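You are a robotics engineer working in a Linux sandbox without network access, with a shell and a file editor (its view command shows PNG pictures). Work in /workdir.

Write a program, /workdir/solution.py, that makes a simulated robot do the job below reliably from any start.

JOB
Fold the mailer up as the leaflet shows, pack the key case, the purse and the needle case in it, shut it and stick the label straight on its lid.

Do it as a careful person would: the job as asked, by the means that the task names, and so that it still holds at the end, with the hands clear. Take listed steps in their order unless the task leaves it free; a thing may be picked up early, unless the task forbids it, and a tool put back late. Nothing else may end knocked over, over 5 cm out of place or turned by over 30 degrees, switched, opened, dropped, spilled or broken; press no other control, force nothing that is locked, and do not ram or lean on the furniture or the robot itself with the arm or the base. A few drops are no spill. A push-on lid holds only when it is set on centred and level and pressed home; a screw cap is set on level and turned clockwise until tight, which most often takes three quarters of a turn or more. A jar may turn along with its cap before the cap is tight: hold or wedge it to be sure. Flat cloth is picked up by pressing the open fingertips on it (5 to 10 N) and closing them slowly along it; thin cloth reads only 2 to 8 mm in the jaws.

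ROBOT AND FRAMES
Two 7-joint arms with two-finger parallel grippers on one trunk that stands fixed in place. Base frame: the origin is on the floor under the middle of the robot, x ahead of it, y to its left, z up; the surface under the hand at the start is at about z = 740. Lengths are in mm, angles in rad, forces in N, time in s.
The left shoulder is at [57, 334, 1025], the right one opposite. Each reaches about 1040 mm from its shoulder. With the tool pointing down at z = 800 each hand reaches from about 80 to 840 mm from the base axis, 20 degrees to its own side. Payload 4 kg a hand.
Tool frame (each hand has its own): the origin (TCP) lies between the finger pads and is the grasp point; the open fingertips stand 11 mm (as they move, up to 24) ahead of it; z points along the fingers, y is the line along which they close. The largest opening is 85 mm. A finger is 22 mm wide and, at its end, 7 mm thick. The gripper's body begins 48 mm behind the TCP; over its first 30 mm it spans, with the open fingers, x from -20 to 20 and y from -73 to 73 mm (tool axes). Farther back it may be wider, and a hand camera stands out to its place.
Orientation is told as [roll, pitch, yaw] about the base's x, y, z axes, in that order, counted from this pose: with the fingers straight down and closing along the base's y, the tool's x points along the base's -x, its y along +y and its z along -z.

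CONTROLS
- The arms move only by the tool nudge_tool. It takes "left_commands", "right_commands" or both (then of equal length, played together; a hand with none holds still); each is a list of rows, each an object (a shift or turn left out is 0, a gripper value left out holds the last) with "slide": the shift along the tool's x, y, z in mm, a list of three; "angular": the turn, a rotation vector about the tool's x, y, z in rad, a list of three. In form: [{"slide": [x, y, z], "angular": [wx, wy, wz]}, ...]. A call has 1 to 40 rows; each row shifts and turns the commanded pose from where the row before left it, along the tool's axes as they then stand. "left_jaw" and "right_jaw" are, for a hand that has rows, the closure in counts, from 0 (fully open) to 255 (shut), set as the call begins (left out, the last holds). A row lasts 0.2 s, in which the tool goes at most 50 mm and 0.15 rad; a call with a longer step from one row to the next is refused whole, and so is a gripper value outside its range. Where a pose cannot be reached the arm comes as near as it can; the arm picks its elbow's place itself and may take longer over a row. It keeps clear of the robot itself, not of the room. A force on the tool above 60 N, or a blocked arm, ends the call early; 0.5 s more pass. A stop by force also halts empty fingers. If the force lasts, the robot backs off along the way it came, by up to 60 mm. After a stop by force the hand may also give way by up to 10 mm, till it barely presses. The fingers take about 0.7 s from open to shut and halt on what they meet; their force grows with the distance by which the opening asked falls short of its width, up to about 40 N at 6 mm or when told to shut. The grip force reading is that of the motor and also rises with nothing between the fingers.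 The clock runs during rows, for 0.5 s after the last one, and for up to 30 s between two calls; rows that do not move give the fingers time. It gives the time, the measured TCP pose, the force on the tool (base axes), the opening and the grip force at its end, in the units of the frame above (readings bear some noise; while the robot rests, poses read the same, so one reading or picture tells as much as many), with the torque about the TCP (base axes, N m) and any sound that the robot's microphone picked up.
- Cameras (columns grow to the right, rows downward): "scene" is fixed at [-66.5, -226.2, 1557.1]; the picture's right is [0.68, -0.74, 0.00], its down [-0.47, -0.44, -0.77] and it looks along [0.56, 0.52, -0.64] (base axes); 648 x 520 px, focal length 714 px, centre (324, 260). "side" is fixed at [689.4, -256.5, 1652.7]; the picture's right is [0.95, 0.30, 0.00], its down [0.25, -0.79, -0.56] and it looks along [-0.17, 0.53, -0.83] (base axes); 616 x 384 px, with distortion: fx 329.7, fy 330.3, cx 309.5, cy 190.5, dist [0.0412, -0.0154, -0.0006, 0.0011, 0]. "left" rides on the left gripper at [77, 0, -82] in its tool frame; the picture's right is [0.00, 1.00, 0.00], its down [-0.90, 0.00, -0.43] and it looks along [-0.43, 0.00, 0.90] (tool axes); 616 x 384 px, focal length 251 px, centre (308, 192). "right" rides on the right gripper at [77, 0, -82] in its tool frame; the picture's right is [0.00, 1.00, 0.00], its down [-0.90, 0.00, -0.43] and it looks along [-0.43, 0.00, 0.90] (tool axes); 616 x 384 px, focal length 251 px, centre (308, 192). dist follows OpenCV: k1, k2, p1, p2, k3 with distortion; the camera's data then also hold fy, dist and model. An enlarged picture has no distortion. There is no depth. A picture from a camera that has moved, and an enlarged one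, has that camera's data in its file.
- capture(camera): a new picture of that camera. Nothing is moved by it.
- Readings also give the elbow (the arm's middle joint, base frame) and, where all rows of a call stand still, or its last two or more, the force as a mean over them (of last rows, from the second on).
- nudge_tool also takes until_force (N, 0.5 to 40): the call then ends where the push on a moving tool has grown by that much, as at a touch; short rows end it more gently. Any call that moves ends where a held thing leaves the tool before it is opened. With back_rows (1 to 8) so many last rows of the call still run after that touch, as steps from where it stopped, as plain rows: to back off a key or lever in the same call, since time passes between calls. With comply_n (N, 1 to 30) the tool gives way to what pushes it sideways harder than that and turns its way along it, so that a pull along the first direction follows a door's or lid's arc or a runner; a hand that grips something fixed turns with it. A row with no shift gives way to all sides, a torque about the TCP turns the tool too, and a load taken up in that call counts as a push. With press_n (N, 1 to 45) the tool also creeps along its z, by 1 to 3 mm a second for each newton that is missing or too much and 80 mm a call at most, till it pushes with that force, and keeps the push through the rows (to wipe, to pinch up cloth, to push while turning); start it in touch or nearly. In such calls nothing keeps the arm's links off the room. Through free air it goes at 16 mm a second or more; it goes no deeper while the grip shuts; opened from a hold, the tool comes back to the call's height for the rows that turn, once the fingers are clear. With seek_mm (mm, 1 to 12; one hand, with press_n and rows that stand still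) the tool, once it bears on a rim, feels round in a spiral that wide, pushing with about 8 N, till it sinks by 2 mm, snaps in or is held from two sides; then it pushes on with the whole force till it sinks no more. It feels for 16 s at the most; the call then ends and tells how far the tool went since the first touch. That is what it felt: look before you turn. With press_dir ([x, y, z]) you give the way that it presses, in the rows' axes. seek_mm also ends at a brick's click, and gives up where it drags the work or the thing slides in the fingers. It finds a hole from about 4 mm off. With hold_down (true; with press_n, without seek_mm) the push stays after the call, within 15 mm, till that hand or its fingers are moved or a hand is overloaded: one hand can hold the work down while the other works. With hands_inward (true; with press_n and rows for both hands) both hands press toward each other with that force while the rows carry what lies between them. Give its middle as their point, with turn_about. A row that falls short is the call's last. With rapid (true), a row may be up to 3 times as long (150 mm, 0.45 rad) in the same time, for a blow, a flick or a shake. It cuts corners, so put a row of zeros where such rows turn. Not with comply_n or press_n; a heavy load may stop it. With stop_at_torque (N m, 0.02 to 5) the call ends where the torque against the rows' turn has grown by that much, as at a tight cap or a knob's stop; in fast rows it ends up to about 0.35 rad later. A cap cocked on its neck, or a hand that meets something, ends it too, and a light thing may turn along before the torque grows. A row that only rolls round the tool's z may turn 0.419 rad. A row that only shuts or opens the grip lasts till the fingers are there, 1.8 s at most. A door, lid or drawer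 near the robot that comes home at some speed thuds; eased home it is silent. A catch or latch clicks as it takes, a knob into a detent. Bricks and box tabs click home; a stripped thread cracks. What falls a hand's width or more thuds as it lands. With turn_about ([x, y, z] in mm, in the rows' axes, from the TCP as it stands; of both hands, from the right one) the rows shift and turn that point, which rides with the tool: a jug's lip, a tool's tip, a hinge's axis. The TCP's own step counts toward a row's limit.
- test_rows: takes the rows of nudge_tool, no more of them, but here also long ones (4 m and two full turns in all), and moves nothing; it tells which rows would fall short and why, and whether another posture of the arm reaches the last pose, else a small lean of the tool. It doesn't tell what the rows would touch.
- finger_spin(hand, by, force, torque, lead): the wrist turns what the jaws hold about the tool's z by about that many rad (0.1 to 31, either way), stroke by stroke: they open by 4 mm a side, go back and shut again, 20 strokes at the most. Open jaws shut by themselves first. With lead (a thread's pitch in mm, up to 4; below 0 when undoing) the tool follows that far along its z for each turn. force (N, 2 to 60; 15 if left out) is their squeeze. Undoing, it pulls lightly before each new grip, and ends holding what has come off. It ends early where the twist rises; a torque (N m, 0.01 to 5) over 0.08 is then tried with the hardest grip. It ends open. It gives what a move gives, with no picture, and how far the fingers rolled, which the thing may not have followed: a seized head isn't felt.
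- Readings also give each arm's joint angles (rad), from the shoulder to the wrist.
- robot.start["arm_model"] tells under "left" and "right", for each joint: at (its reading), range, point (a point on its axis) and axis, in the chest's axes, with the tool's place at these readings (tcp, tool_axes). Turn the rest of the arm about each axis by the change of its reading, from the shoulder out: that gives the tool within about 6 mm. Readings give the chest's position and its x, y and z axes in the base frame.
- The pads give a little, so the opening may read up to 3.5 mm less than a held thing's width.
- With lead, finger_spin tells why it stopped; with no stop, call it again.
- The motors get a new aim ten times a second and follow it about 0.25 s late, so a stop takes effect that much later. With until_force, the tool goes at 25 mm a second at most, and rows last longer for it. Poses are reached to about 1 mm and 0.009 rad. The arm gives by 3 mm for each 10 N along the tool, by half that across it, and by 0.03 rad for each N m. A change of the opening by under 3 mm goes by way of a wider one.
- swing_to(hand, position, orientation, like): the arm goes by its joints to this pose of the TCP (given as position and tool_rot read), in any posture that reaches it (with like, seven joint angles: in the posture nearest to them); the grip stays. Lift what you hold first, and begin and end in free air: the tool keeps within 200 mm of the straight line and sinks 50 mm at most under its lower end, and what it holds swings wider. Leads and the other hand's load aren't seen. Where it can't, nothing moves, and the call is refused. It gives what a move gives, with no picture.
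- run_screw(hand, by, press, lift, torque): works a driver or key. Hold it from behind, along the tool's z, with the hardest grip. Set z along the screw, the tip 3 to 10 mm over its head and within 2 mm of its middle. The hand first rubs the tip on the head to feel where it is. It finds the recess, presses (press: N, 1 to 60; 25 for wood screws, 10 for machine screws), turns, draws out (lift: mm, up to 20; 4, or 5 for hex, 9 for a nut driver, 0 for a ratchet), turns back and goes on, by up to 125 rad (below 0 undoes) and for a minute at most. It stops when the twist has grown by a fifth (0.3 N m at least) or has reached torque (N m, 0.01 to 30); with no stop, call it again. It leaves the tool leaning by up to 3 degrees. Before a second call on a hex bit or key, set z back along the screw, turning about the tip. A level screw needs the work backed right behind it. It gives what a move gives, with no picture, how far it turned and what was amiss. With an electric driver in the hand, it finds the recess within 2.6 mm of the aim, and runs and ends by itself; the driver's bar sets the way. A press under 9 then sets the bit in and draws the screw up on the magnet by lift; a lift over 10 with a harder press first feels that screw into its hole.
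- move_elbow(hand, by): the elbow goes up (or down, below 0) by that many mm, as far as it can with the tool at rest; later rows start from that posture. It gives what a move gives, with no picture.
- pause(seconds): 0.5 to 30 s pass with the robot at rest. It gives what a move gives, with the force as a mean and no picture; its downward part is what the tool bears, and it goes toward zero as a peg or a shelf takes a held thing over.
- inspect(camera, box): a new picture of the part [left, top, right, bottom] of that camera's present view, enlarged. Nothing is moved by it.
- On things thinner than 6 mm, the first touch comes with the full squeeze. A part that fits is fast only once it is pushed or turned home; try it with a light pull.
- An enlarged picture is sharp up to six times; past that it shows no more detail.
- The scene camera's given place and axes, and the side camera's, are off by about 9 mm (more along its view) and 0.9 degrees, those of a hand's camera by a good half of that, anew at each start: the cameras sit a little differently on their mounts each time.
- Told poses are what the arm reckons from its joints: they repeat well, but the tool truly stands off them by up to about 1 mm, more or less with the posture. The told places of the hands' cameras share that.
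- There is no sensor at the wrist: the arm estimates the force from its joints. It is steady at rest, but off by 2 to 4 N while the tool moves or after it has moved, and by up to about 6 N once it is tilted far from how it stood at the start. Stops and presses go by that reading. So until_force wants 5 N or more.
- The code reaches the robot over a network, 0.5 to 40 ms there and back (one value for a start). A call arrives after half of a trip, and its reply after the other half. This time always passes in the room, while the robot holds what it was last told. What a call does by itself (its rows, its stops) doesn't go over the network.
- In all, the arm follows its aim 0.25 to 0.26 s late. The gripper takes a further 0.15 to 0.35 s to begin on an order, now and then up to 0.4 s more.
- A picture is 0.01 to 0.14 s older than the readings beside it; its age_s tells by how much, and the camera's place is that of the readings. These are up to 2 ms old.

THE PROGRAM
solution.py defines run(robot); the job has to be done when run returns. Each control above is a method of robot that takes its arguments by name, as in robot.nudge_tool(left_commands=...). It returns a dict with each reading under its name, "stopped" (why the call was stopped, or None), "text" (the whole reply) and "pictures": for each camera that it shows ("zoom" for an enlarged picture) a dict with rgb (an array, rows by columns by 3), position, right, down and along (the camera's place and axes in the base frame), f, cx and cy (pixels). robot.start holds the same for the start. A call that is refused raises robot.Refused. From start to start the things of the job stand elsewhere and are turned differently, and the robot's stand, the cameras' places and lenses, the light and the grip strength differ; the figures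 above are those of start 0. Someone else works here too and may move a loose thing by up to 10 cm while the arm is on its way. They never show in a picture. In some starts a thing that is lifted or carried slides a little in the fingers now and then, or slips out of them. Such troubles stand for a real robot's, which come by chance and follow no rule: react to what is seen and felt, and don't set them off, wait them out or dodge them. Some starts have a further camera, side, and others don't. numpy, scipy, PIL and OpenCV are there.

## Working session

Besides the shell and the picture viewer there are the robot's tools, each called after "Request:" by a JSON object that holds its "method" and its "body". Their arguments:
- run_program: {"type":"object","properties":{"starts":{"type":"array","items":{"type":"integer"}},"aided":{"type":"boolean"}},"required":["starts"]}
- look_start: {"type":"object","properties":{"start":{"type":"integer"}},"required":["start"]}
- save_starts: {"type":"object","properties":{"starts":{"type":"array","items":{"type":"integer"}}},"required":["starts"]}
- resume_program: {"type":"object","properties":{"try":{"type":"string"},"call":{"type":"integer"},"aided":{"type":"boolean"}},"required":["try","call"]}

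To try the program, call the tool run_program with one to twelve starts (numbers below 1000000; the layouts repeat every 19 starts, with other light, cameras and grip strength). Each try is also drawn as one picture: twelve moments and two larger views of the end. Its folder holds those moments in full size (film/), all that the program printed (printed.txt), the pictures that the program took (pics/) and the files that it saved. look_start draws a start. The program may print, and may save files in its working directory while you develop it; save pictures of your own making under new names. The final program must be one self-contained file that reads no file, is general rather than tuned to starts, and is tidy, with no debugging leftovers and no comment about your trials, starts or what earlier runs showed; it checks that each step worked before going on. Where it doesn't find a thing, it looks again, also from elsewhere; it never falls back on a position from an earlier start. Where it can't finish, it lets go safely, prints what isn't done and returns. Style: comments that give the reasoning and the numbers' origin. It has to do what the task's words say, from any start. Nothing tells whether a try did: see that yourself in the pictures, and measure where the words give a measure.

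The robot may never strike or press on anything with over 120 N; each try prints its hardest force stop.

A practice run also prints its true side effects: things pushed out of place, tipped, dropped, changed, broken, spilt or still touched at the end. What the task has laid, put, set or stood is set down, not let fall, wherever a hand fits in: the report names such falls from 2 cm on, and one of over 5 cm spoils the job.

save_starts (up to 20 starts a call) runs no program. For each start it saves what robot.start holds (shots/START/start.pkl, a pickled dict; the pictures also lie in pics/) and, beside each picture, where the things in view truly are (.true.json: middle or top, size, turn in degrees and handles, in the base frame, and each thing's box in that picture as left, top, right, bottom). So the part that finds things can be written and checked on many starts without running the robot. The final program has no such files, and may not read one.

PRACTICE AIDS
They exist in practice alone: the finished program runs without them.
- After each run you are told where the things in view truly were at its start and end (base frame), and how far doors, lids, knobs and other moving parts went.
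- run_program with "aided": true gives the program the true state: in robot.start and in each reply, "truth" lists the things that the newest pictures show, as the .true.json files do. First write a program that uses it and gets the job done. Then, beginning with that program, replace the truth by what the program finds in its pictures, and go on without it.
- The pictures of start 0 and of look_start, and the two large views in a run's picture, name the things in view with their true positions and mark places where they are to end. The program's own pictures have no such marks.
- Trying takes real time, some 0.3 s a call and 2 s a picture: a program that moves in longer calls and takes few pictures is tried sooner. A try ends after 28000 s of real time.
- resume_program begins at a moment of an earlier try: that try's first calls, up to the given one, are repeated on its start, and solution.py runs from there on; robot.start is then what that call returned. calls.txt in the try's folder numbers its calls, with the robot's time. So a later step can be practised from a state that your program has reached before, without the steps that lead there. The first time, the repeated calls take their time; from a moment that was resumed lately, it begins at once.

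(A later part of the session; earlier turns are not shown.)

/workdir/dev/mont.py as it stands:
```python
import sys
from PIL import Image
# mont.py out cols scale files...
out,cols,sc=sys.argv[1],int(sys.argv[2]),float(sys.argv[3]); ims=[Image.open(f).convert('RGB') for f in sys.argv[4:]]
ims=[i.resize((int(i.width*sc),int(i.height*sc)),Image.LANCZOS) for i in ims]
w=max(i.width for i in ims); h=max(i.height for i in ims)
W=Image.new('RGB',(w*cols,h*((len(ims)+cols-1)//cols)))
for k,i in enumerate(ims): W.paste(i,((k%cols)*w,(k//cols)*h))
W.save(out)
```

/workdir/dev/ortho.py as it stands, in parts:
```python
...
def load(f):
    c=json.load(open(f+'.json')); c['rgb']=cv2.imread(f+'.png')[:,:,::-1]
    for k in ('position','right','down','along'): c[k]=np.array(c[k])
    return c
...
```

```bash
cd /workdir; cat dev/steps.py; cat dev/aid.py; cat dev/mk.sh; cat tmp/lab.py
```

```text
def crease_moment(angle):
    return min(angle, 12 + 0.47 * (angle - 12))


def crease_angle(moment, rest=0.0):
    return max(rest + moment, 12 + (moment - 12) / 0.47)


def rest_after(angle):
    return max(0.0, 0.53 * (angle - 12))


def on_panel(angles, name, u, v, face=-1):
    axes, shift = panel_frames(angles)[name]
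    return axes @ vec(u, v, face * CARD / 2) + shift, axes[:, 2]


def above(pose, z):
    return raised(pose, max(0.0, z - pose[2] - (TIP_CORNERS @ axes_of(pose).T)[:, 2].min()))


def leaning(sideways, forward, spin=90):
    axes = turn([0, np.radians(sideways), 0]) @ turn([np.radians(forward), 0, 0]) @ axes_of(vec(0, 0, 0, 0, 0, spin))
    return pose_from(np.zeros(3), axes, spin)[3:]


def finger_at(point, opening, hold, toward):
    axes = axes_of(np.r_[0, 0, 0, hold])
    side = np.sign(axes[:, 1] @ toward)
    return np.r_[point - axes @ vec(0, side * opening / 2, -13 * (opening / 85) ** 2.2), hold]


def hook_path(s, v, steps):
    return [finger_at(vec(s * (98.2 + r * cosd(a)), v, 1.5 + r * sind(a)), 70, leaning(s * 45, 0), (s, 0, 0)) for r, a in steps]


def roll_pose(s, curl, opening):
    lean = np.interp(curl, (45, 90, 120, 155), (50, 30, 15, 0))
    crease = vec(98.2 - 6.8 * sind(curl / 2), 70.6 + 6.8 * cosd(curl / 2)) + 1.5 * vec(cosd(curl), sind(curl))
    u = 100.2 - opening * cosd(lean)
    z = crease[1] + (crease[0] - u) * cosd(curl) / sind(curl) if curl < 160 else 0
    return finger_at(vec(s * u, 0, max(z, 33)), opening, leaning(s * lean, np.interp(lean, (30, 50), (20, 8))), (-s, 0, 0))


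def wing_pose(side, back, lid, fold):
    s, name = SIDE[side], side + ' wing'
    axes, shift = panel_frames({'back': back, 'lid': lid, name: fold})[name]
    x, z = axes @ vec(-s, 0, 0), axes @ vec(0, -1, 0)
    tip = axes @ vec(s * (87 + 42), 130.2 + 84, 0) + shift
    return pose_from(tip - TIP * z, np.stack([x, np.cross(z, x), z], 1), 90)


SPAN = 62


def flap_pose(back, L, f, by_edge, u=-10):
    angles = {'back': back, 'lid': 90 - back + L, 'flap': f}
    hold = (0, -np.interp(L + f, (125, 165), (35, 18)), 90)
    if by_edge:
        return np.r_[on_panel(angles, 'flap', u, 311.5, 0)[0] + 1.5 * axes_of(np.r_[0, 0, 0, hold])[:, 2], hold]
    return touching(*on_panel(angles, 'flap', u, 249.6 + 51), hold, True)


def tuck_pose(back, L, f, u=-15):
    r = np.interp(L + f, (125, 162, 178), (48, 43, 31))
    point, _ = on_panel({'back': back, 'lid': 90 - back + L, 'flap': f}, 'flap', u, 249.6 + r)
    lean = max(0.0, np.degrees(np.arcsin((r + 1.5 * np.tan(np.radians(f / 2))) * sind(f) / SPAN)) + L - 90)
    point = point + vec(0, np.interp(L + f, (80, 100), (6.5, 0)), 0)
    return finger_at(point, SPAN, (0, -lean, 180), (0, -1, 0))


def lid_pose(back, L, a, lean, u=-15):
    point, _ = on_panel({'back': back, 'lid': 90 - back + L}, 'lid', u, 130.2 + a)
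    return finger_at(point, SPAN, (0, -lean, 180), (0, 1, 0))


HOLD_WALL = (99.5, 0, 65, 25, 0, 0)
HOLD_IN = {'left': (-42, -5, 3, -15, 0, 180), 'right': (42, -5, 3, 15, 0, 0)}
HOLD_B = (50, -20, 7, 45, -12, 270)
OTHER = {'left': 'right', 'right': 'left'}
FRONT = {'left': 258.0, 'right': 270.0}


class Job:
    def __init__(self, robot):
        self.arms = Arms(robot)
        self.eyes = Eyes(robot, self.arms)
        self.mailer = None
        self.holder = None

    def go(self, hand, path, opening=None, free=False, **options):
        jaws = None if opening is None else {hand: opening}
        (self.arms.move if free else self.arms.go)({hand: [self.mailer.out(p) for p in path]}, jaws=jaws, **options)
        self.follow_holder()

    def where(self, hand):
        return self.mailer.into(self.arms.pose(hand))

    def follow_holder(self):
        if self.holder:
            hand, was = self.holder
            now = self.arms.pose(hand)[:2]
            self.mailer.centre[:2] += now - was
            self.holder = hand, now

    def hold(self, hand, pose, opening=0, newtons=32):
        pose = np.asarray(pose, float)
        self.go(hand, [raised(pose, 130), raised(pose, 5)], opening)
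        self.arms.press(hand, newtons, hold_down=True)
        self.holder = hand, self.arms.pose(hand)[:2]

    def park(self, hand, spin=None):
        here = self.mailer.into(self.arms.aim[hand])
        place = vec(SIDE[hand] * 240, -10, 170, SIDE[hand] * 10, 0, here[5])
        self.go(hand, [raised(here, max(0, 130 - here[2])), place], speed=240)
        if spin is not None:
            self.go(hand, [np.r_[place[:5], spin]])

    def let_go(self):
        hand, _ = self.holder
        self.holder = None
        self.arms.aim[hand] = self.arms.pose(hand)
        here = self.where(hand)
        self.go(hand, [raised(here, 25)], speed=60, wait=1)
        self.go(hand, [raised(here, 130)])

    def drag(self, centre, yaw):
        m = self.mailer
        pose = vec(0, 0, -8, 0, 0, 90)
        self.go('left', [raised(pose, 130), raised(pose, 6)], 85)
        self.arms.press('left', 12)
        start = m.into(self.arms.aim['left'])
        self.arms.press('left', 12, path=[Mailer([*centre, 740], yaw).out(start)], speed=60, spin_rate=15)
        self.arms.go({'left': [raised(self.arms.aim['left'], 130)]})
        self.eyes.look(m, 'left', 'dragged')

    def prise(self, hand, edge, inward, radius, hold, height=38):
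        m, arms = self.mailer, self.arms
        edge, inward = vec(*edge, 0), vec(*inward, 0)

        def at(z, bite):
            back = radius - np.sqrt(radius ** 2 - max(z, 0) ** 2)
            return touching(edge + (back + bite) * inward + vec(0, 0, z - 1), inward, hold, True)
        self.go(hand, [at(0, -7) + vec(0, 0, 15, 0, 0, 0), raised(at(0, -7), 4), at(0, -7)], speed=60, wait=2, loaded=True)
        idle = arms.force(hand)
        push = lambda: (idle - arms.force(hand)) @ m.way(inward)
        bite = 7.0
        self.go(hand, [at(0, bite)], speed=30, wait=2, loaded=True)
        log = [push()]
        for rise in (np.arange(1, 13), np.arange(14, height + 1, 2)):
            bite += np.clip((13 - push()) * 0.6, -1, 4)
            self.go(hand, [at(z, bite) for z in rise], speed=30, loaded=True)
            log += [push()]
        print('prise', np.array(log), round(bite, 1))
        caught = push() > 4
        self.go(hand, [at(height, -5), raised(at(0, -12), height - 10)], speed=60)
        return caught

    def overfold(self, name, e, u, hold, top=146):
        m = self.mailer

        def push(a):
            if a <= 90:
                p, _ = on_panel({name: a}, name, u, e * 130.3)
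                return touching(vec(p[0], p[1] - e * 3, max(2, p[2] - 20 + a / 12)), (0, -e, 0), hold(a))
            return touching(*on_panel({name: a}, name, u, e * (61.4 + 57)), hold(a))
        a0 = m.angles[name]
        first = push(a0) + vec(0, e * 14, 0, 0, 0, 0)
        yield first
        self.go('left', [push(a) for a in np.r_[np.arange(a0, top - 3, 6), top]], speed=50, loaded=True)
        self.arms.note(self.arms.robot.pause(seconds=8))
        self.eyes.look(m, 'left', 'over', ('right',))
        self.go('left', [push(a) for a in (120, 100, 85, 70, 60)], speed=100)

    def front_wall(self):
        m, arms = self.mailer, self.arms
        hold = (0, 0, 90)
        self.hold('right', (0, 28, 7, 40, 0, 90))
        self.go('left', [(-25, -150, 130, *hold)], 0)
        self.eyes.look(m, 'left', 'held')
        self.prise('left', (-25, -130.5), (0, 1), 69, hold)
        self.eyes.look(m, 'left', 'lifted')
        for first in self.overfold('front', -1, -25, lambda a: hold):
            self.go('left', [first])
        self.go('left', [raised(self.where('left'), 100)])
        self.eyes.look(m, 'left', 'front done')
        self.let_go()

    def back_wall(self):
        m, arms = self.mailer, self.arms
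        look = lambda t: self.eyes.look(m, 'left', t, ('right',))
        self.hold('right', (0, 155, 7, 25, -28, 90))
        u = 0
        self.go('left', [(-200, 100, 150, 0, 0, 90), (u, 200, 100, 0, 0, 90), (u, 325, 30, 0, -5, 90)], 0)
        look('held')
        self.prise('left', (u, 311.5), (0, -1), 62, (0, -5, 90))
        look('prised')
        assert m.angles['flap'] > 10
        self.go('left', [(u, 290, 70, 0, 0, 90), (u, 275, 70, 0, 0, 180)], 85)
        f0 = m.angles['flap']

        def hooked(f, lead):
            z = max(6, 62 * sind(f) - 14)
            return (u, 249.6 + 62 * cosd(f) + 1.5 * sind(f) - lead - 42.5, z - 11, 0, 0, 180)
        self.go('left', [raised(vec(*hooked(f0, -8)), 30), hooked(f0, -8), hooked(f0, 4)], speed=50, loaded=True)
        self.go('left', [hooked(f, 4) for f in np.arange(f0, 66, 5)], speed=25, loaded=True)
        look('hooked')
        grip = vec(u, 250, 38, 0, 0, 180)
        arms.move({'left': [m.out(grip)]}, speed=45, jaws={'left': 0}, wait=4, loaded=True)
        print(arms.width('left'))
        look('pinched')
        self.let_go()
        self.hold('right', HOLD_B)
        pull = lambda a: vec(u, 61.4 + 189 * cosd(a), 38 + 189 * sind(a), 0, -max(0, a - 90) / 2, 180)
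        for part in ((0, 10, 20, 30), (40, 50, 60), (70, 80, 90), (100, 108, 116)):
            self.go('left', [pull(a) for a in part], speed=80, loaded=True)
            look('pull %d' % part[-1])
        arms.note(arms.robot.pause(seconds=6))
        self.go('left', [pull(a) for a in (108, 100, 90, 80, 72)], speed=120, loaded=True)
        self.go('left', [pull(72)], 85, wait=3)
        self.go('left', [raised(pull(72), 40), (30, 255, 245, 0, -12, 90)])
        look('pulled')
        self.back_over()

    def back_over(self):
        m = self.mailer
        look = lambda t: self.eyes.look(m, 'right', t)
        self.let_go()
        self.hold('right', (205, 10, -8, 25, 0, 180), 85)
        look('held')
        u = 30
        push = lambda a: touching(*on_panel({'back': a}, 'back', u, 61.4 + 55), (0, np.interp(a, (80, 135), (28, 6)), 90))
        self.go('left', [(u, 275, 160, 0, -3, 90), (u, 275, 40, 0, 0, 90), (u, 230, 35, 0, 12, 90), (u, 200, 35, 0, 20, 90)], 0)
        self.go('left', [(u, 170, 40, 0, 26, 90), (u, 140, 45, 0, 30, 90), push(75)], speed=80)
        look('75')
        self.go('left', [push(a) for a in (85, 95, 105, 115)], speed=50, loaded=True)
        look('115')
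        self.go('left', [push(a) for a in (125, 133, 140, 147, 153)], speed=50, loaded=True)
        self.arms.note(self.arms.robot.pause(seconds=8))
        look('147')
        self.go('left', [push(a) for a in (130, 115, 100, 85, 75)] + [(u, 160, 60, 0, 5, 90)], speed=100)
        self.go('left', [(u, 180, 230, 0, 0, 90)])
        look('back done')
        self.let_go()

    def ear(self, side, end, top=150):
        m, s, e = self.mailer, SIDE[side], (-1 if end == 'front' else 1)
        name = f'{side} {end} ear'
        look = lambda t: self.eyes.look(m, side, t)
        wall = m.angles[end]

        def push(b):
            f = np.clip((b - 30) / 70, 0, 1)
            hold = (s * (48 - 15 * f), -10 - 10 * f, FRONT[side]) if end == 'back' else (s * 48, 0, FRONT[side])
            return above(touching(*on_panel({end: wall, name: b}, name, s * (95 + 44), e * (61.4 + 17)), hold), 9)
        b0 = m.angles[name]
        first = push(b0) + vec(0, e * 20, 0, 0, 0, 0)
        away = first + vec(s * 80, 0, 40, 0, 0, 0)
        self.go(side, [raised(away, 100), away, first], 0)
        self.go(side, [push(b) for b in np.r_[np.arange(b0, top, 12), top]], speed=60, loaded=True)
        self.arms.note(self.arms.robot.pause(seconds=7))
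        self.go(side, [push(b) for b in (125, 105, 85, 65)] + [push(65) + vec(s * 70, 0, 50, 0, 0, 0)], speed=100)
        look(name)

    def ears(self, side):
        other = OTHER[side]
        self.park(side, FRONT[side])
        self.park(other, HOLD_IN[other][5])
        self.hold(other, HOLD_IN[other])
        self.ear(side, 'back')
        self.ear(side, 'front')

    def true_wall(self, side, end, angle):
        m, s, e = self.mailer, SIDE[side], (-1 if end == 'front' else 1)
        push = lambda a: touching(*on_panel({end: a}, end, s * 76, e * (61.4 + 48)), (s * 52, 22 if e > 0 else -6, FRONT[side]))
        first = push(62)
        away = first + vec(s * 100, 0, 20, 0, 0, 0)
        self.go(side, [away, first])
        self.go(side, [push(80), push(angle)], speed=40, loaded=True, wait=1)
        self.eyes.look(m, side, 'true ' + end, (OTHER[side],))
        self.go(side, [first, away], speed=150)

    def side_wall(self, side, v=0):
        m, s, arms = self.mailer, SIDE[side], self.arms
        look = lambda t: self.eyes.look(m, side, t)
        self.park(side, 90)
        self.go(side, [(s * 255, v, 60, 0, 0, 90)], 0)
        look('before')
        self.prise(side, (s * 242, v), (-s, 0), 72, (0, 0, 90), 50)
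        look('prised')
        enter = hook_path(s, v, [(152, 1.8), (134, 2.2)])
        self.go(side, [raised(enter[0], 30), enter[0]], 70, speed=100)
        self.go(side, [enter[1]] + hook_path(s, v, [(130, 10), (128, 20), (126, 35)]), speed=50, loaded=True)
        look('hooked')
        self.go(side, hook_path(s, v, [(112, 45), (100, 58), (100, 70), (100, 80), (100, 89)]), speed=60, loaded=True, wait=10)
        look('outer up')
        self.go(side, hook_path(s, v, [(100, 75), (100, 60), (105, 40), (165, 33), (200, 20)]), speed=120)
        look('outer free')
        self.roll(side)

    def roll(self, side):
        m, s, arms = self.mailer, SIDE[side], self.arms
        look = lambda t: self.eyes.look(m, side, t)
        under = lambda r, a: finger_at(vec(s * (98.2 + r * cosd(a)), 0, 1.5 + r * sind(a)), 55, leaning(s * 50, 0), (-s, 0, 0))
        self.go(side, [under(165, 22), under(110, 33)], 55)
        self.go(side, [under(105, a) for a in (45, 60, 75, 88)], speed=70, loaded=True)
        look('under')
        self.go(side, [roll_pose(s, c, 55) for c in (45, 55, 65, 75, 85, 95, 105, 115, 123, 130)], speed=40, spin_rate=25, loaded=True)
        look('curl')
        for c, w in ((141, 42), (153, 30), (168, 18), (180, 12)):
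            self.go(side, [raised(roll_pose(s, c, w), 0)], w, speed=12, spin_rate=10, loaded=True, wait=1)
        look('w%.1f' % arms.width(side))
        self.lock(side)

    def lock(self, side):
        m, s, arms = self.mailer, SIDE[side], self.arms
        look = lambda t: self.eyes.look(m, side, t)
        seat = np.r_[s * 94, 5, 20, leaning(0, 30)]
        self.go(side, [seat], speed=30, spin_rate=15, loaded=True)
        arms.press(side, 6, wait=3)
        self.go(side, [swung(self.where(side), vec(s * 94, 0, 74), (0, -s * 7, 0))], spin_rate=7, wait=1, loaded=True)
        look('swung')
        arms.press(side, 45, wait=8)
        look('pressed')
        arms.press(side, 45, wait=4, jaws={side: 19})
        look('loosened')
        here = self.where(side)
        self.go(side, [swung(raised(here, 14), vec(s * 94, 0, 74), (0, s * 5, 0))], 24, speed=40)
        self.go(side, [raised(seat, 100)], speed=120)
        self.eyes.look(m, side, 'locked', ('scene',))

    def pack(self, name, level):
        m, arms = self.mailer, self.arms
        t = self.eyes.T[name]
        (x, y, _), (length, width, height) = t['centre'], t['size']
        spin = wrap(t['yaw'], 180)
        grip = vec(x, y, 742, -25 * cosd(spin), -25 * sind(spin), spin)
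        arms.go({'left': [raised(grip, 130), raised(grip, 30)]}, jaws={'left': min(85, width + 30)})
        self.eyes.look(m, 'left', 'over item')
        arms.go({'left': [grip]}, speed=80)
        arms.go({'left': [grip]}, jaws={'left': width - 8}, wait=4)
        print(name, arms.width('left'), arms.reading['left_grasp_force'])
        hold = leaning(0, 25)
        arms.go({'left': [raised(grip, 130)]})
        self.go('left', [np.r_[-190, -10, 130, hold]])
        self.eyes.look(m, 'left', 'carried')
        print(arms.width('left'), self.eyes.T[name])
        self.go('left', [np.r_[0, -6, 120, hold], np.r_[0, 2, 72, hold], np.r_[0, 6, level + 10, hold]], speed=150)
        self.go('left', [np.r_[0, 6, level - 3, hold]], free=True, speed=20, until_force=6)
        self.go('left', [self.where('left')], width + 14, wait=3)
        self.go('left', [np.r_[0, 2, 72, hold], np.r_[0, -6, 120, hold]], speed=150)
        self.eyes.look(m, 'left', 'packed')
        print(self.eyes.T[name])
        self.go('left', [np.r_[-190, -10, 140, hold]])
        return level + height

    def both(self, paths, **options):
        self.arms.go({h: [self.mailer.out(p) for p in path] for h, path in paths.items()}, **options)

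    def wings(self, lid=42):
        m, arms = self.mailer, self.arms
        look = lambda t: self.eyes.look(m, 'left', t, ('right', 'scene'))
        back = m.angles['back']
        upright = 90 - back
        for side in HANDS:
            self.park(side, wing_pose(side, back, upright, 0)[5])
        grip = {h: wing_pose(h, back, upright, 0) for h in HANDS}
        self.both({h: [raised(p, 60) + vec(SIDE[h] * 80, 0, 0, 0, 0, 0), raised(p, 50), p] for h, p in grip.items()}, jaws=dict(left=60, right=60))
        look('astride')
        self.both({h: [p] for h, p in grip.items()}, jaws=dict(left=0, right=0), wait=4)
        print(arms.width('left'), arms.width('right'))
        self.both({h: [wing_pose(h, back, upright, b) for b in range(12, 97, 12)] for h in HANDS}, loaded=True)
        look('wings in')
        self.lower(back, lid)

    def lower(self, back, lid):
        m, arms = self.mailer, self.arms
        look = lambda t: self.eyes.look(m, 'left', t, ('right', 'scene'))
        slide = max(0, 600 - m.centre[0])
        pose = lambda h, L, v: wing_pose(h, back, 90 - back + L, 96) + vec(0, v, 0, 0, 0, 0)
        self.both({h: [pose(h, f * lid, f * slide) for f in np.linspace(0.1, 1, 10)] for h in HANDS}, loaded=True, speed=60, spin_rate=20)
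        arms.note(arms.robot.pause(seconds=6))
        look('lowered')
        at = {h: m.into(arms.aim[h]) for h in HANDS}
        self.both({h: [p] for h, p in at.items()}, jaws=dict(left=24, right=24), wait=3)
        look('opened')
        away = {h: p + np.r_[-21 * axes_of(p)[:, 2], 0, 0, 0] for h, p in at.items()}
        self.both({h: [p] for h, p in away.items()}, speed=100)
        look('back')
        self.both({h: [p + vec(SIDE[h] * 110, 0, 0, 0, 0, 0), np.r_[SIDE[h] * 200, p[1], 190, 0, -10, 90]] for h, p in away.items()}, speed=150)
        look('released')

    def shut(self):
        m, arms = self.mailer, self.arms
        def look(t):
            self.eyes.look(m, 'left', t, ('right',))
            print('    ', [m.angles[k] for k in ('back', 'lid', 'flap', 'left wing', 'right wing')])
        self.park('right', 0)
        self.go('right', [raised(vec(*HOLD_WALL), 40), raised(vec(*HOLD_WALL), 5)], 70)
        arms.press('right', 20, hold_down=True)
        self.holder = 'right', arms.pose('right')[:2]
        look('holding')
        back, flap = m.angles['back'], m.angles['flap']
        lid = m.angles['lid'] + back - 90
        legs = [(np.interp(f, (flap, 45, 115), (lid, 48, 52)), f) for f in np.linspace(flap, 115, 12)]
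        path = [flap_pose(back, L, f, L + f < 125) for L, f in legs]
        off = path[0] + np.r_[-25 * axes_of(path[0])[:, 2], 0, 0, 0]
        self.go('left', [off + vec(-120, 0, 10, 0, 0, 0), off], 0)
        for part in (path[:4], path[4:8], path[8:]):
            self.go('left', part, speed=40, loaded=True)
            look('crease')
        arms.note(arms.robot.pause(seconds=6))
        self.go('left', [flap_pose(back, 50, f, False) for f in (100, 85, 70, 55, 40)], speed=60, loaded=True)
        first = tuck_pose(back, 22, 60)
        self.go('left', [np.r_[-15, -70, 215, 0, -15, 90], raised(first, 40)], SPAN)
        look('set')
        legs = [(22, 60), (32, 60), (42, 62), (47, 70)] + [(49, f) for f in (80, 90, 100, 108, 115)]
        for part in (legs[:4], legs[4:6], legs[6:], ((55, 115), (60, 114)), ((65, 112), (70, 108))):
            self.go('left', [tuck_pose(back, L, f) for L, f in part], speed=35, loaded=True)
            look('%d %d' % part[-1])
        self.go('left', [lid_pose(back, 75, 70, 6), lid_pose(back, 82, 78, 3)], speed=25, loaded=True)
        look('82')
        self.go('left', [lid_pose(back, 88, 80, 0)], speed=25, loaded=True)
        arms.press('left', 10, wait=20)
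        look('pressed')
        self.go('left', [raised(self.where('left'), 40), (-200, 0, 170, -10, 0, 180)])
        look('free')
        self.let_go()
        self.park('right')
        arms.note(arms.robot.pause(seconds=10))
        self.eyes.look(m, 'scene', 'later', ('left', 'right'))


from PIL import Image
import time
np.set_printoptions(precision=1, suppress=True, linewidth=170)
TRUE = {n: 'mailer ' + {'front': 'front wall', 'back': 'back wall', 'flap': 'tuck flap'}.get(n, n.replace('outer', 'outer wall').replace('inner', 'inner wall').replace('top', 'wall top').replace('wing', 'lid wing')) for n in PANELS}


class Eyes:
    def __init__(self, robot, arms):
        self.robot, self.arms, self.T, self.n, self.t0 = robot, arms, {}, 0, time.time()
        self.take(robot.start)
        self.shown = {}

    def take(self, r):
        t = r.get('truth') or []
        for x in (t['things'] if isinstance(t, dict) else t):
            self.T[x['name']] = x

    def look(self, m, cam, tag='', more=()):
        for c in (cam, *more):
            r = self.robot.capture(camera=c); self.take(r)
            Image.fromarray(r['pictures'][c]['rgb']).save('v%02d_%s_%s.png' % (self.n, tag.replace(' ', '_'), c))
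        self.n += 1
        t = self.T['mailer']
        was = m.centre[:2].copy()
        m.centre[:2] = t['centre'][:2]; m.yaw = t['yaw']
        for n in m.angles:
            if TRUE[n] in self.T: m.angles[n] = self.T[TRUE[n]]['now']
        ch = {n: a for n, a in m.angles.items() if abs(a - self.shown.get(n, 0)) > 1.2}
        self.shown.update(ch)
        w = [h for h in HANDS if h == cam] or ['left']
        print('%-11s t%.0f c%s y%d%s' % (tag, self.arms.reading['t'], m.centre[:2].astype(int), m.yaw, ' tilt%d' % t['tilt'] if t['tilt'] else ''), 'p', m.into(self.arms.pose(w[0]))[:3].round().astype(int), 'F', (turn_z(-m.yaw) @ self.arms.force(w[0])).round().astype(int),
              ' '.join('%s=%.0f' % (''.join(w[0] for w in n.split()) if ' ' in n else n, a) for n, a in ch.items()), *self.arms.heard)
        self.arms.heard.clear()
        if getattr(self,'watch',0): print('      items v', [round(m.into(np.r_[self.T[k]['centre'],0,0,0])[1]) for k in ('key case','purse','needle case') if k in self.T])

    def zoom(self, cam, P, size, name):
        if not hasattr(self, cam) or cam in HANDS: setattr(self, cam, self.robot.capture(camera=cam)['pictures'][cam])
        c = getattr(self, cam); d = np.array(P) - c['position']; z = d @ c['along']
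        x, y = c['cx'] + c['f'] * (d @ c['right']) / z, c['cy'] + c['f'] * (d @ c['down']) / z
        w = c['f'] * size / z / 2; H, W = c['rgb'].shape[:2]; h = w * H / W
        r = self.robot.inspect(camera=cam, box=[int(v) for v in (max(0, x - w), max(0, y - h), min(W, x + w), min(H, y + h))]); self.take(r)
        Image.fromarray(r['pictures']['zoom']['rgb']).save(name + '.png')


def begin(robot):
    j = Job(robot); j.mailer = Mailer([0, 0, 740], 0); j.eyes.look(j.mailer, 'scene', 'begin', ('left', 'right'))
    return j
#!/bin/bash
cd /workdir; cat dev/core.py dev/steps.py dev/aid.py - > solution.py
def label_grip(centre, yaw, pitch, askew, depth=11, rise=3):
    frame = turn_z(yaw) @ turn([np.radians(-pitch), 0, 0]) @ turn_z(-askew)
    axes = frame @ np.array([[-1., 0, 0], [0, 0, 1], [0, 1, 0]]).T
    tip = np.asarray(centre) + turn_z(yaw) @ vec(0, -46 + depth, rise)
    return pose_from(tip - TIP * axes[:, 2], axes, 90)

def run(robot):
    j=begin(robot); m=j.mailer; arms=j.arms; E=j.eyes
    arms.aim={h:arms.pose(h,180) for h in HANDS}
    t=E.T['label']; c=np.array(t['centre']); yaw=t['yaw']; F=Mailer(c,yaw)
    def at(pitch,out=0,u=0):
        p=label_grip(c,yaw,pitch,0); p[:3]=c+turn_z(yaw)@vec(u,-15.3-(18.7+out)*cosd(pitch),(18.7+out)*sind(pitch)); return p
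    def look(tag):
        r=robot.capture(camera='right'); E.take(r); Image.fromarray(r['pictures']['right']['rgb']).save('w%02d_%s.png'%(E.n,tag)); E.n+=1
        t=E.T['label']; print(tag,F.into(arms.pose('right'))[:3],'w',arms.width('right'),'F',turn_z(-yaw)@(arms.force('right')-idle),F.into(np.r_[t['centre'],0,0,0])[:3].round(),t['tilt'],*arms.heard); arms.heard.clear()
    hold=F.out(vec(-5,40,3,-35,0,180))
    arms.go({'left':[np.r_[arms.aim['left'][:5],hold[5]]]})
    arms.go({'left':[raised(hold,100),raised(hold,5)]},jaws={'left':0})
    arms.press('left',45,hold_down=True)
    g=at(8)
    arms.go({'right':[np.r_[arms.aim['right'][:5],g[5]]]})
    arms.go({'right':[raised(at(8,50),60),at(8,30)]},jaws={'right':24})
    arms.go({'right':[g]},speed=40); idle=arms.force('right')
    arms.go({'right':[g]},jaws={'right':0},wait=5); look('pinched')
    for pitch in (8,35,65):
        arms.move({'right':[at(p) for p in np.linspace(max(8,pitch-30),pitch,4)]},speed=20,spin_rate=20,loaded=True); idle=arms.force('right')
        for out in (3,7,11,15,19):
            arms.move({'right':[at(pitch,out)]},speed=15,loaded=True,wait=3); look('p%d_%d'%(pitch,out))
            moved=(arms.pose('right')[:3]-at(pitch)[:3])@-axes_of(at(pitch))[:,2]
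            if np.linalg.norm(arms.force('right')-idle)>30: break
        else:
            if np.linalg.norm(arms.force('right')-idle)<8:
                arms.move({'right':[at(pitch,50)]},speed=15,loaded=True,wait=3); look('free'); return
        arms.move({'right':[at(pitch)]},speed=20,loaded=True)
```

```bash
cd /workdir; python -c "
import json
for n in (0,12):
    import glob
    for f in sorted(glob.glob(f'shots/{n}/pics/*.true.json'))[:4]:
        d=json.load(open(f))
        th=d['things'] if isinstance(d,dict) else d
        for t in th:
            if 'label' in t['name'] or 'feed' in t['name']: print(n,f.split('/')[-1],json.dumps(t))
"; ls runs/054*; tail -40 runs/054*/printed.txt; ls runs/002_start2
```

```text
0 000_left.true.json {"name": "label", "centre": [679.0, -31.0, 815.0], "size": [92.0, 92.0, 0.0], "yaw": -53.0, "tilt": 0, "foot_top_z": [814.0, 816.0]}
0 000_right.true.json {"name": "label", "centre": [679.0, -31.0, 815.0], "size": [92.0, 92.0, 0.0], "yaw": -53.0, "tilt": 0, "foot_top_z": [814.0, 816.0], "box": [219, 314, 302, 368]}
0 000_scene.true.json {"name": "label", "centre": [679.0, -31.0, 815.0], "size": [92.0, 92.0, 0.0], "yaw": -53.0, "tilt": 0, "foot_top_z": [814.0, 816.0], "box": [537, 325, 615, 379]}
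0 000_side.true.json {"name": "label", "centre": [679.0, -31.0, 815.0], "size": [92.0, 92.0, 0.0], "yaw": -53.0, "tilt": 0, "foot_top_z": [814.0, 816.0], "box": [310, 280, 357, 328]}
12 000_left.true.json {"name": "label", "centre": [651.0, 0.0, 815.0], "size": [92.0, 92.0, 0.0], "yaw": -75.0, "tilt": 0, "foot_top_z": [814.0, 816.0]}
12 000_right.true.json {"name": "label", "centre": [651.0, 0.0, 815.0], "size": [92.0, 92.0, 0.0], "yaw": -75.0, "tilt": 0, "foot_top_z": [814.0, 816.0], "box": [226, 300, 301, 350]}
12 000_scene.true.json {"name": "label", "centre": [651.0, 0.0, 815.0], "size": [92.0, 92.0, 0.0], "yaw": -75.0, "tilt": 0, "foot_top_z": [814.0, 816.0], "box": [333, 383, 417, 455]}
12 000_side.true.json {"name": "label", "centre": [651.0, 0.0, 815.0], "size": [92.0, 92.0, 0.0], "yaw": -75.0, "tilt": 0, "foot_top_z": [814.0, 816.0], "box": [397, 264, 446, 315]}
calls.txt
film
film.png
pics
printed.txt
solution.py
v00_begin_left.png
v00_begin_right.png
v00_begin_scene.png
w01_pinched.png
w02_p8_3.png
w03_p8_7.png
w04_p8_11.png
w05_p8_15.png
w06_p35_3.png
w07_p35_7.png
w08_p35_11.png
w09_p35_15.png
w10_p65_3.png
w11_p65_7.png
w12_p65_11.png
w13_p65_15.png
begin       t0 c[477 252] y-118 p [-315 -194  220] F [0 0 0] 
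pinched [ -0.2 -33.5   3.6] w 0.4 F [ 0.3 -0.7  3.9] [ 1. -0.  2.] 0
p8_3 [ -0.2 -33.4   3.8] w 0.4 F [-1.7  6.5 -2.5] [ 1. -0.  2.] 0
p8_7 [ -0.3 -33.4   3.9] w 0.4 F [-4.2 15.5 -3.3] [ 1. -0.  2.] 0
p8_11 [ -0.3 -33.4   3.9] w 0.4 F [-7.5 24.  -4.9] [ 1. -0.  2.] 0
p8_15 [ -0.2 -34.7   4.4] w 0.4 F [-8.6 30.1 -8.8] [ 1. -0.  2.] 0
p35_3 [ -0.1 -31.5  12.6] w 0.4 F [-0.7  6.  -4.5] [ 1. -0.  9.] 0
p35_7 [ -0.1 -31.5  12.6] w 0.4 F [ -4.7  13.  -10.7] [ 1. -0.  9.] 0
p35_11 [ -0.1 -31.5  12.7] w 0.4 F [ -3.9  19.6 -15.3] [ 1. -0.  9.] 0
p35_15 [ -0.  -31.8  13. ] w 0.4 F [ -7.2  28.9 -21.8] [ 1. -0.  9.] 0
p65_3 [ -0.3 -24.4  19.6] w 0.4 F [-2.9  2.3 -3.8] [ 1. -0. 14.] 0
p65_7 [ -0.3 -24.4  19.6] w 0.4 F [ -6.    7.3 -11.1] [ 1. -0. 14.] 0
p65_11 [ -0.4 -24.7  19.5] w 0.4 F [ -7.5  14.1 -18.3] [ 1. -0. 14.] 0
p65_15 [ -0.7 -24.8  19.6] w 0.4 F [ -8.5  17.8 -23.9] [ 1. -0. 14.] 0
blank.png
calls.txt
feeder.png
film
film.png
grip.png
leaf_a.png
leaf_b.png
leaf_c.png
leaf_d.png
pics
printed.txt
solution.py
```

View /workdir/runs/002_start2/feeder.png

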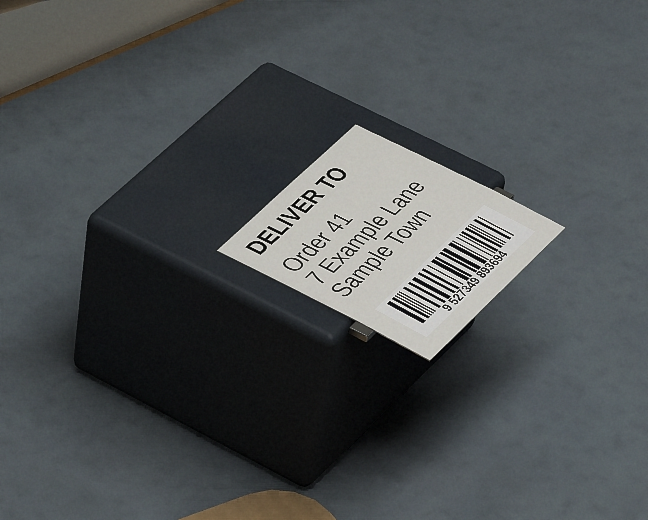

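```bash
cd /workdir; for r in 050 051 052 053; do ls -d runs/$r*; for d in runs/$r*; do cat $d/printed.txt | cut -c1-200; ls $d | tr '\n' ' '; echo; done; done; python dev/mont.py tmp/m.png 2 1 runs/054*/w01_pinched.png runs/054*/w05_p8_15.png runs/054*/w09_p35_15.png runs/054*/w13_p65_15.png
```

```text
runs/050_start12
runs/050_start18
begin       t0 c[516 251] y-89 p [-331  -32  241] F [0 0 0] 
[617.2  -9.1 818.  -62.8 -16.8 105. ] 0.0
near [591.3 -15.3 830.1] w 29.9 F [-0.5 -0.5 -2.2] {'centre': [651.0, 0.0, 815.0], 'size': [92.0, 92.0, 0.0], 'yaw': -75.0, 'tilt': 0, 'foot_top_z': [814.0, 816.0]}
astride [617.2  -9.2 818. ] w 29.9 F [-0.4  0.3 -2.3] {'centre': [651.0, 0.0, 815.0], 'size': [92.0, 92.0, 0.0], 'yaw': -75.0, 'tilt': 0, 'foot_top_z': [814.0, 816.0]}
pinched [618.8  -8.7 822.9] w 0.3 F [-0.8 -0.3  3.4] {'centre': [651.0, 0.0, 821.0], 'size': [92.0, 92.0, 0.0], 'yaw': -75.0, 'tilt': 0, 'foot_top_z': [814.0, 828.0]}
None
up8 [618.9  -8.8 823.2] w 0.3 F [ 3.2  0.8 -1.5] {'centre': [651.0, 0.0, 821.0], 'size': [92.0, 92.0, 0.0], 'yaw': -75.0, 'tilt': 0, 'foot_top_z': [814.0, 828.0]}
None
up20 [618.7  -8.9 824.5] w 0.7 F [  6.9   3.6 -14.6] {'centre': [650.0, 0.0, 822.0], 'size': [92.0, 92.0, 0.0], 'yaw': -75.0, 'tilt': 0, 'foot_top_z': [814.0, 830.0]}
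None
up35 [620.2  -8.8 837. ] w 0.7 F [  4.8   1.8 -18.6] {'centre': [651.0, 0.0, 832.0], 'size': [92.0, 92.0, 0.0], 'yaw': -76.0, 'tilt': 6, 'foot_top_z': [820.0, 843.0]}
None
up55 [618.5 -10.  858.7] w 1.4 F [  4.3   0.7 -19. ] {'centre': [648.0, -2.0, 846.0], 'size': [92.0, 92.0, 0.0], 'yaw': -76.0, 'tilt': 20, 'foot_top_z': [828.0, 865.0]}
None
up80 [614.7 -10.5 887.3] w 3.1 F [  1.3   0.4 -22.1] {'centre': [637.0, -4.0, 861.0], 'size': [92.0, 92.0, 0.0], 'yaw': -76.0, 'tilt': 46, 'foot_top_z': [828.0, 894.0]}
rest [615.2 -10.9 888. ] w 3.1 F [ -0.2   0.3 -21.1] {'centre': [637.0, -5.0, 861.0], 'size': [92.0, 92.0, 0.0], 'yaw': -76.0, 'tilt': 47, 'foot_top_z': [828.0, 895.0]}
calls.txt film film.png pics printed.txt solution.py v00_begin_left.png v00_begin_right.png v00_begin_scene.png w01_near_left.png w01_near_right.png w01_near_z.png w02_astride_left.png w02_astride_right.png w02_astride_z.png w03_pinched_left.png w03_pinched_right.png w03_pinched_z.png w04_up8_left.png w04_up8_right.png w04_up8_z.png w05_up20_left.png w05_up20_right.png w05_up20_z.png w06_up35_left.png w06_up35_right.png w06_up35_z.png w07_up55_left.png w07_up55_right.png w07_up55_z.png w08_up80_left.png w08_up80_right.png w08_up80_z.png w09_rest_left.png w09_rest_right.png w09_rest_z.png 
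begin       t0 c[487 353] y-93 p [-169 -121  242] F [0 0 0] 
[608.3  17.5 818.  -65.7  -5.2 101.4] 15.0
near [580.8  15.6 831. ] w 30.4 F [ 1.2 -0.9 -0.7] {'centre': [641.0, 30.0, 815.0], 'size': [92.0, 92.0, 0.0], 'yaw': -69.0, 'tilt': 0, 'foot_top_z': [814.0, 816.0]}
astride [608.9  17.1 818.1] w 30.4 F [ 0.8 -0.9 -1. ] {'centre': [641.0, 30.0, 815.0], 'size': [92.0, 92.0, 0.0], 'yaw': -69.0, 'tilt': 0, 'foot_top_z': [814.0, 816.0]}
pinched [609.8  18.  822.9] w 0.9 F [ 1.3 -2.1  4.8] {'centre': [641.0, 30.0, 821.0], 'size': [92.0, 92.0, 0.0], 'yaw': -69.0, 'tilt': 0, 'foot_top_z': [814.0, 827.0]}
None
up8 [610.1  18.2 823.8] w 0.4 F [ 7.4  2.9 -0.2] {'centre': [641.0, 30.0, 821.0], 'size': [92.0, 92.0, 0.0], 'yaw': -69.0, 'tilt': 0, 'foot_top_z': [814.0, 829.0]}
None
up20 [609.8  17.8 825.8] w 0.9 F [  8.4   1.8 -11.3] {'centre': [640.0, 30.0, 823.0], 'size': [92.0, 92.0, 0.0], 'yaw': -69.0, 'tilt': 0, 'foot_top_z': [814.0, 831.0]}
None
up35 [612.   16.8 836.5] w 3.3 F [  7.3   1.2 -15.2] {'centre': [639.0, 28.0, 830.0], 'size': [92.0, 92.0, 0.0], 'yaw': -68.0, 'tilt': 3, 'foot_top_z': [818.0, 843.0]}
None
up55 [611.4  17.6 855.4] w 4.0 F [  4.9   1.2 -16.7] {'centre': [638.0, 29.0, 843.0], 'size': [92.0, 92.0, 0.0], 'yaw': -68.0, 'tilt': 13, 'foot_top_z': [824.0, 861.0]}
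None
up80 [605.6  15.4 882.9] w 5.3 F [  3.6  -0.7 -18.5] {'centre': [628.0, 27.0, 860.0], 'size': [92.0, 92.0, 0.0], 'yaw': -66.0, 'tilt': 30, 'foot_top_z': [830.0, 889.0]}
rest [607.8  17.3 895.2] w 0.0 F [ 0.8 -1.6  0.5] {'centre': [584.0, 7.0, 824.0], 'size': [92.0, 92.0, 0.0], 'yaw': -64.0, 'tilt': 5, 'foot_top_z': [819.0, 828.0]}
calls.txt film film.png pics printed.txt solution.py v00_begin_left.png v00_begin_right.png v00_begin_scene.png w01_near_left.png w01_near_right.png w01_near_z.png w02_astride_left.png w02_astride_right.png w02_astride_z.png w03_pinched_left.png w03_pinched_right.png w03_pinched_z.png w04_up8_left.png w04_up8_right.png w04_up8_z.png w05_up20_left.png w05_up20_right.png w05_up20_z.png w06_up35_left.png w06_up35_right.png w06_up35_z.png w07_up55_left.png w07_up55_right.png w07_up55_z.png w08_up80_left.png w08_up80_right.png w08_up80_z.png w09_rest_left.png w09_rest_right.png w09_rest_z.png 
runs/051_start12
begin       t0 c[516 251] y-89 p [-331  -32  241] F [0 0 0] 
[618.2  -8.8 817.  -75.3 -20.2 105. ] 0.0
near [589.5 -16.9 823.6] w 29.9 F [-1.2  0.7 -2.5] {'centre': [651.0, 0.0, 815.0], 'size': [92.0, 92.0, 0.0], 'yaw': -75.0, 'tilt': 0, 'foot_top_z': [814.0, 816.0]}
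astride [618.3  -9.8 817.6] w 29.9 F [-1.1  0.9 -3.6] {'centre': [651.0, 0.0, 815.0], 'size': [92.0, 92.0, 0.0], 'yaw': -75.0, 'tilt': 0, 'foot_top_z': [814.0, 816.0]}
pinched [618.3  -9.7 819.1] w 0.3 F [-0.9  0.4 -0.2] {'centre': [651.0, 0.0, 818.0], 'size': [92.0, 92.0, 0.0], 'yaw': -75.0, 'tilt': 0, 'foot_top_z': [814.0, 822.0]}
None
out8 [618.1  -9.7 818.8] w 0.3 F [14.9  3.1 -0.3] {'centre': [650.0, 0.0, 818.0], 'size': [92.0, 92.0, 0.0], 'yaw': -75.0, 'tilt': 0, 'foot_top_z': [814.0, 821.0]}
calls.txt film film.png pics printed.txt solution.py v00_begin_left.png v00_begin_right.png v00_begin_scene.png w01_near_left.png w01_near_right.png w01_near_z.png w02_astride_left.png w02_astride_right.png w02_astride_z.png w03_pinched_left.png w03_pinched_right.png w03_pinched_z.png w04_out8_left.png w04_out8_right.png w04_out8_z.png 
runs/052_start12
runs/052_start14
begin       t0 c[516 251] y-89 p [-331  -32  241] F [0 0 0] 
[618.2  -8.8 817.  -75.3 -20.2 105. ] 0.0
near [590.1 -16.9 823. ] w 29.9 F [-1.1  0.3 -3. ] {'centre': [651.0, 0.0, 815.0], 'size': [92.0, 92.0, 0.0], 'yaw': -75.0, 'tilt': 0, 'foot_top_z': [814.0, 816.0]}
astride [618.3  -9.6 816.7] w 29.9 F [-1.1  0.7 -3.4] {'centre': [651.0, 0.0, 815.0], 'size': [92.0, 92.0, 0.0], 'yaw': -75.0, 'tilt': 0, 'foot_top_z': [814.0, 816.0]}
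pinched [618.2  -9.6 819.1] w 0.3 F [-1.2  0.5 -0.1] {'centre': [651.0, 0.0, 818.0], 'size': [92.0, 92.0, 0.0], 'yaw': -75.0, 'tilt': 0, 'foot_top_z': [814.0, 822.0]}
th40 [621.7  -8.6 827.3] w 0.3 F [-3.1 -3.4  7. ] {'centre': [651.0, 0.0, 825.0], 'size': [92.0, 92.0, 0.0], 'yaw': -75.0, 'tilt': 0, 'foot_top_z': [814.0, 835.0]}
th65 [627.6  -7.3 832.4] w 0.3 F [-0.1 -2.6  8.3] {'centre': [651.0, 0.0, 829.0], 'size': [92.0, 92.0, 0.0], 'yaw': -75.0, 'tilt': 0, 'foot_top_z': [814.0, 843.0]}
th90 [632.4  -6.1 834.3] w 0.3 F [-0.3 -3.4 10.7] {'centre': [651.0, 0.0, 830.0], 'size': [92.0, 92.0, 0.0], 'yaw': -75.0, 'tilt': 0, 'foot_top_z': [814.0, 846.0]}
None
s6 [633.3  -5.8 834.5] w 0.3 F [-5.5 -4.1  5.9] {'centre': [651.0, 0.0, 830.0], 'size': [92.0, 92.0, 0.0], 'yaw': -75.0, 'tilt': 0, 'foot_top_z': [814.0, 846.0]}
None
s12 [634.1  -5.5 834.5] w 0.7 F [-9.6 -4.8  0.3] {'centre': [651.0, 0.0, 830.0], 'size': [92.0, 92.0, 0.0], 'yaw': -75.0, 'tilt': 0, 'foot_top_z': [814.0, 846.0]}
None
s20 [640.4  -3.9 840.1] w 1.7 F [-10.1  -6.   -1.4] {'centre': [654.0, 1.0, 835.0], 'size': [92.0, 92.0, 0.0], 'yaw': -75.0, 'tilt': 3, 'foot_top_z': [817.0, 852.0]}
None
s30 [650.9  -1.5 852. ] w 1.7 F [-10.2  -6.    0.9] {'centre': [664.0, 4.0, 843.0], 'size': [92.0, 92.0, 0.0], 'yaw': -75.0, 'tilt': 10, 'foot_top_z': [822.0, 864.0]}
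None
s45 [668.9   3.2 869.9] w 0.7 F [-8.1 -5.   2.7] {'centre': [684.0, 9.0, 855.0], 'size': [92.0, 92.0, 0.0], 'yaw': -75.0, 'tilt': 21, 'foot_top_z': [828.0, 882.0]}
None
s60 [686.4   8.1 880.2] w 0.3 F [-2.4 -3.2 -4. ] {'centre': [701.0, 13.0, 861.0], 'size': [92.0, 92.0, 0.0], 'yaw': -75.0, 'tilt': 31, 'foot_top_z': [830.0, 892.0]}
None
s72 [699.4  11.5 885.8] w 0.3 F [  0.8  -3.  -11. ] {'centre': [713.0, 17.0, 864.0], 'size': [92.0, 92.0, 0.0], 'yaw': -75.0, 'tilt': 37, 'foot_top_z': [830.0, 898.0]}
   STOP stopped in row 5 (right hand): the arm was blocked; the commanded pose is now the measured one []
off [683.9   7.4 879.3] w 0.3 F [ 0.1 -1.5 -8.7] {'centre': [698.0, 13.0, 861.0], 'size': [92.0, 92.0, 0.0], 'yaw': -75.0, 'tilt': 29, 'foot_top_z': [830.0, 891.0]}
rest [651.2   0.4 925.7] w 0.0 F [-0.7  0.1 -2.3] {'centre': [561.0, -28.0, 817.0], 'size': [92.0, 92.0, 0.0], 'yaw': -59.0, 'tilt': 2, 'foot_top_z': [815.0, 819.0]}
calls.txt film film.png pics printed.txt solution.py v00_begin_left.png v00_begin_right.png v00_begin_scene.png w01_near_left.png w01_near_right.png w01_near_z.png w02_astride_left.png w02_astride_right.png w02_astride_z.png w03_pinched_left.png w03_pinched_right.png w03_pinched_z.png w04_th40_left.png w04_th40_right.png w04_th40_z.png w05_th65_left.png w05_th65_right.png w05_th65_z.png w06_th90_left.png w06_th90_right.png w06_th90_z.png w07_s6_left.png w07_s6_right.png w07_s6_z.png w08_s12_left.png w08_s12_right.png w08_s12_z.png w09_s20_left.png w09_s20_right.png w09_s20_z.png w10_s30_left.png w10_s30_right.png w10_s30_z.png w11_s45_left.png w11_s45_right.png w11_s45_z.png w12_s60_left.png w12_s60_right.png w12_s60_z.png w13_s72_left.png w13_s72_right.png w13_s72_z.png w14_off_left.png w14_off_right.png w14_off_z.png w15_rest_left.png w15_rest_right.png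 w15_rest_z.png 
begin       t0 c[477 252] y-118 p [-315 -194  220] F [0 0 0] 
[568. -50. 817. -78.  -0.  90.] 0.0
near [537.9 -50.1 823.3] w 29.6 F [ 0.4 -2.  -1.6] {'centre': [602.0, -50.0, 815.0], 'size': [92.0, 92.0, 0.0], 'yaw': -90.0, 'tilt': 0, 'foot_top_z': [814.0, 816.0]}
astride [567.8 -51.  816.7] w 29.6 F [-0.4 -2.8 -1.5] {'centre': [602.0, -50.0, 815.0], 'size': [92.0, 92.0, 0.0], 'yaw': -90.0, 'tilt': 0, 'foot_top_z': [814.0, 816.0]}
pinched [568.  -50.7 820.1] w 0.4 F [ 0.8 -3.   3.6] {'centre': [602.0, -50.0, 818.0], 'size': [92.0, 92.0, 0.0], 'yaw': -90.0, 'tilt': 0, 'foot_top_z': [814.0, 822.0]}
th40 [571.7 -50.6 827.8] w 0.7 F [-5.6 -4.6 11. ] {'centre': [602.0, -50.0, 824.0], 'size': [92.0, 92.0, 0.0], 'yaw': -90.0, 'tilt': 0, 'foot_top_z': [814.0, 835.0]}
th65 [572.3 -50.9 828.2] w 0.4 F [-9.8 -7.3  9.3] {'centre': [602.0, -50.0, 825.0], 'size': [92.0, 92.0, 0.0], 'yaw': -90.0, 'tilt': 0, 'foot_top_z': [814.0, 835.0]}
th90 [572.6 -50.7 828.7] w 0.4 F [-18.4  -9.6  12.2] {'centre': [602.0, -50.0, 825.0], 'size': [92.0, 92.0, 0.0], 'yaw': -90.0, 'tilt': 0, 'foot_top_z': [814.0, 836.0]}
None
s6 [573.4 -50.9 829.5] w 0.7 F [-23.9  -8.5   8.2] {'centre': [602.0, -50.0, 826.0], 'size': [92.0, 92.0, 0.0], 'yaw': -90.0, 'tilt': 0, 'foot_top_z': [814.0, 837.0]}
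calls.txt film film.png pics printed.txt solution.py v00_begin_left.png v00_begin_right.png v00_begin_scene.png w01_near_left.png w01_near_right.png w01_near_z.png w02_astride_left.png w02_astride_right.png w02_astride_z.png w03_pinched_left.png w03_pinched_right.png w03_pinched_z.png w04_th40_left.png w04_th40_right.png w04_th40_z.png w05_th65_left.png w05_th65_right.png w05_th65_z.png w06_th90_left.png w06_th90_right.png w06_th90_z.png w07_s6_left.png w07_s6_right.png w07_s6_z.png 
runs/053_start14
begin       t0 c[477 252] y-118 p [-315 -194  220] F [0 0 0] 
   STOP out of reach ['(row 16: joint 6 at its end (1 is at the shoulder); short by 35.0 mm and 0.035 rad)'] ('left', [0.251, 1.276, -0.74, 0.091, 0.365, 2.059, -2.016])
Traceback (most recent call last):
  File "solution.py", line 762, in run
    arms.go({'left':[raised(hold,100),raised(hold,5)]},jaws={'left':0})
    ~~~~~~~^^^^^^^^^^^^^^^^^^^^^^^^^^^^^^^^^^^^^^^^^^^^^^^^^^^^^^^^^^^^
  File "solution.py", line 183, in go
    raise Failed('a move was stopped: ' + stopped[:90])
<run_path>.Failed: a move was stopped: out of reach
calls.txt film film.png pics printed.txt solution.py v00_begin_left.png v00_begin_right.png v00_begin_scene.png 
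```

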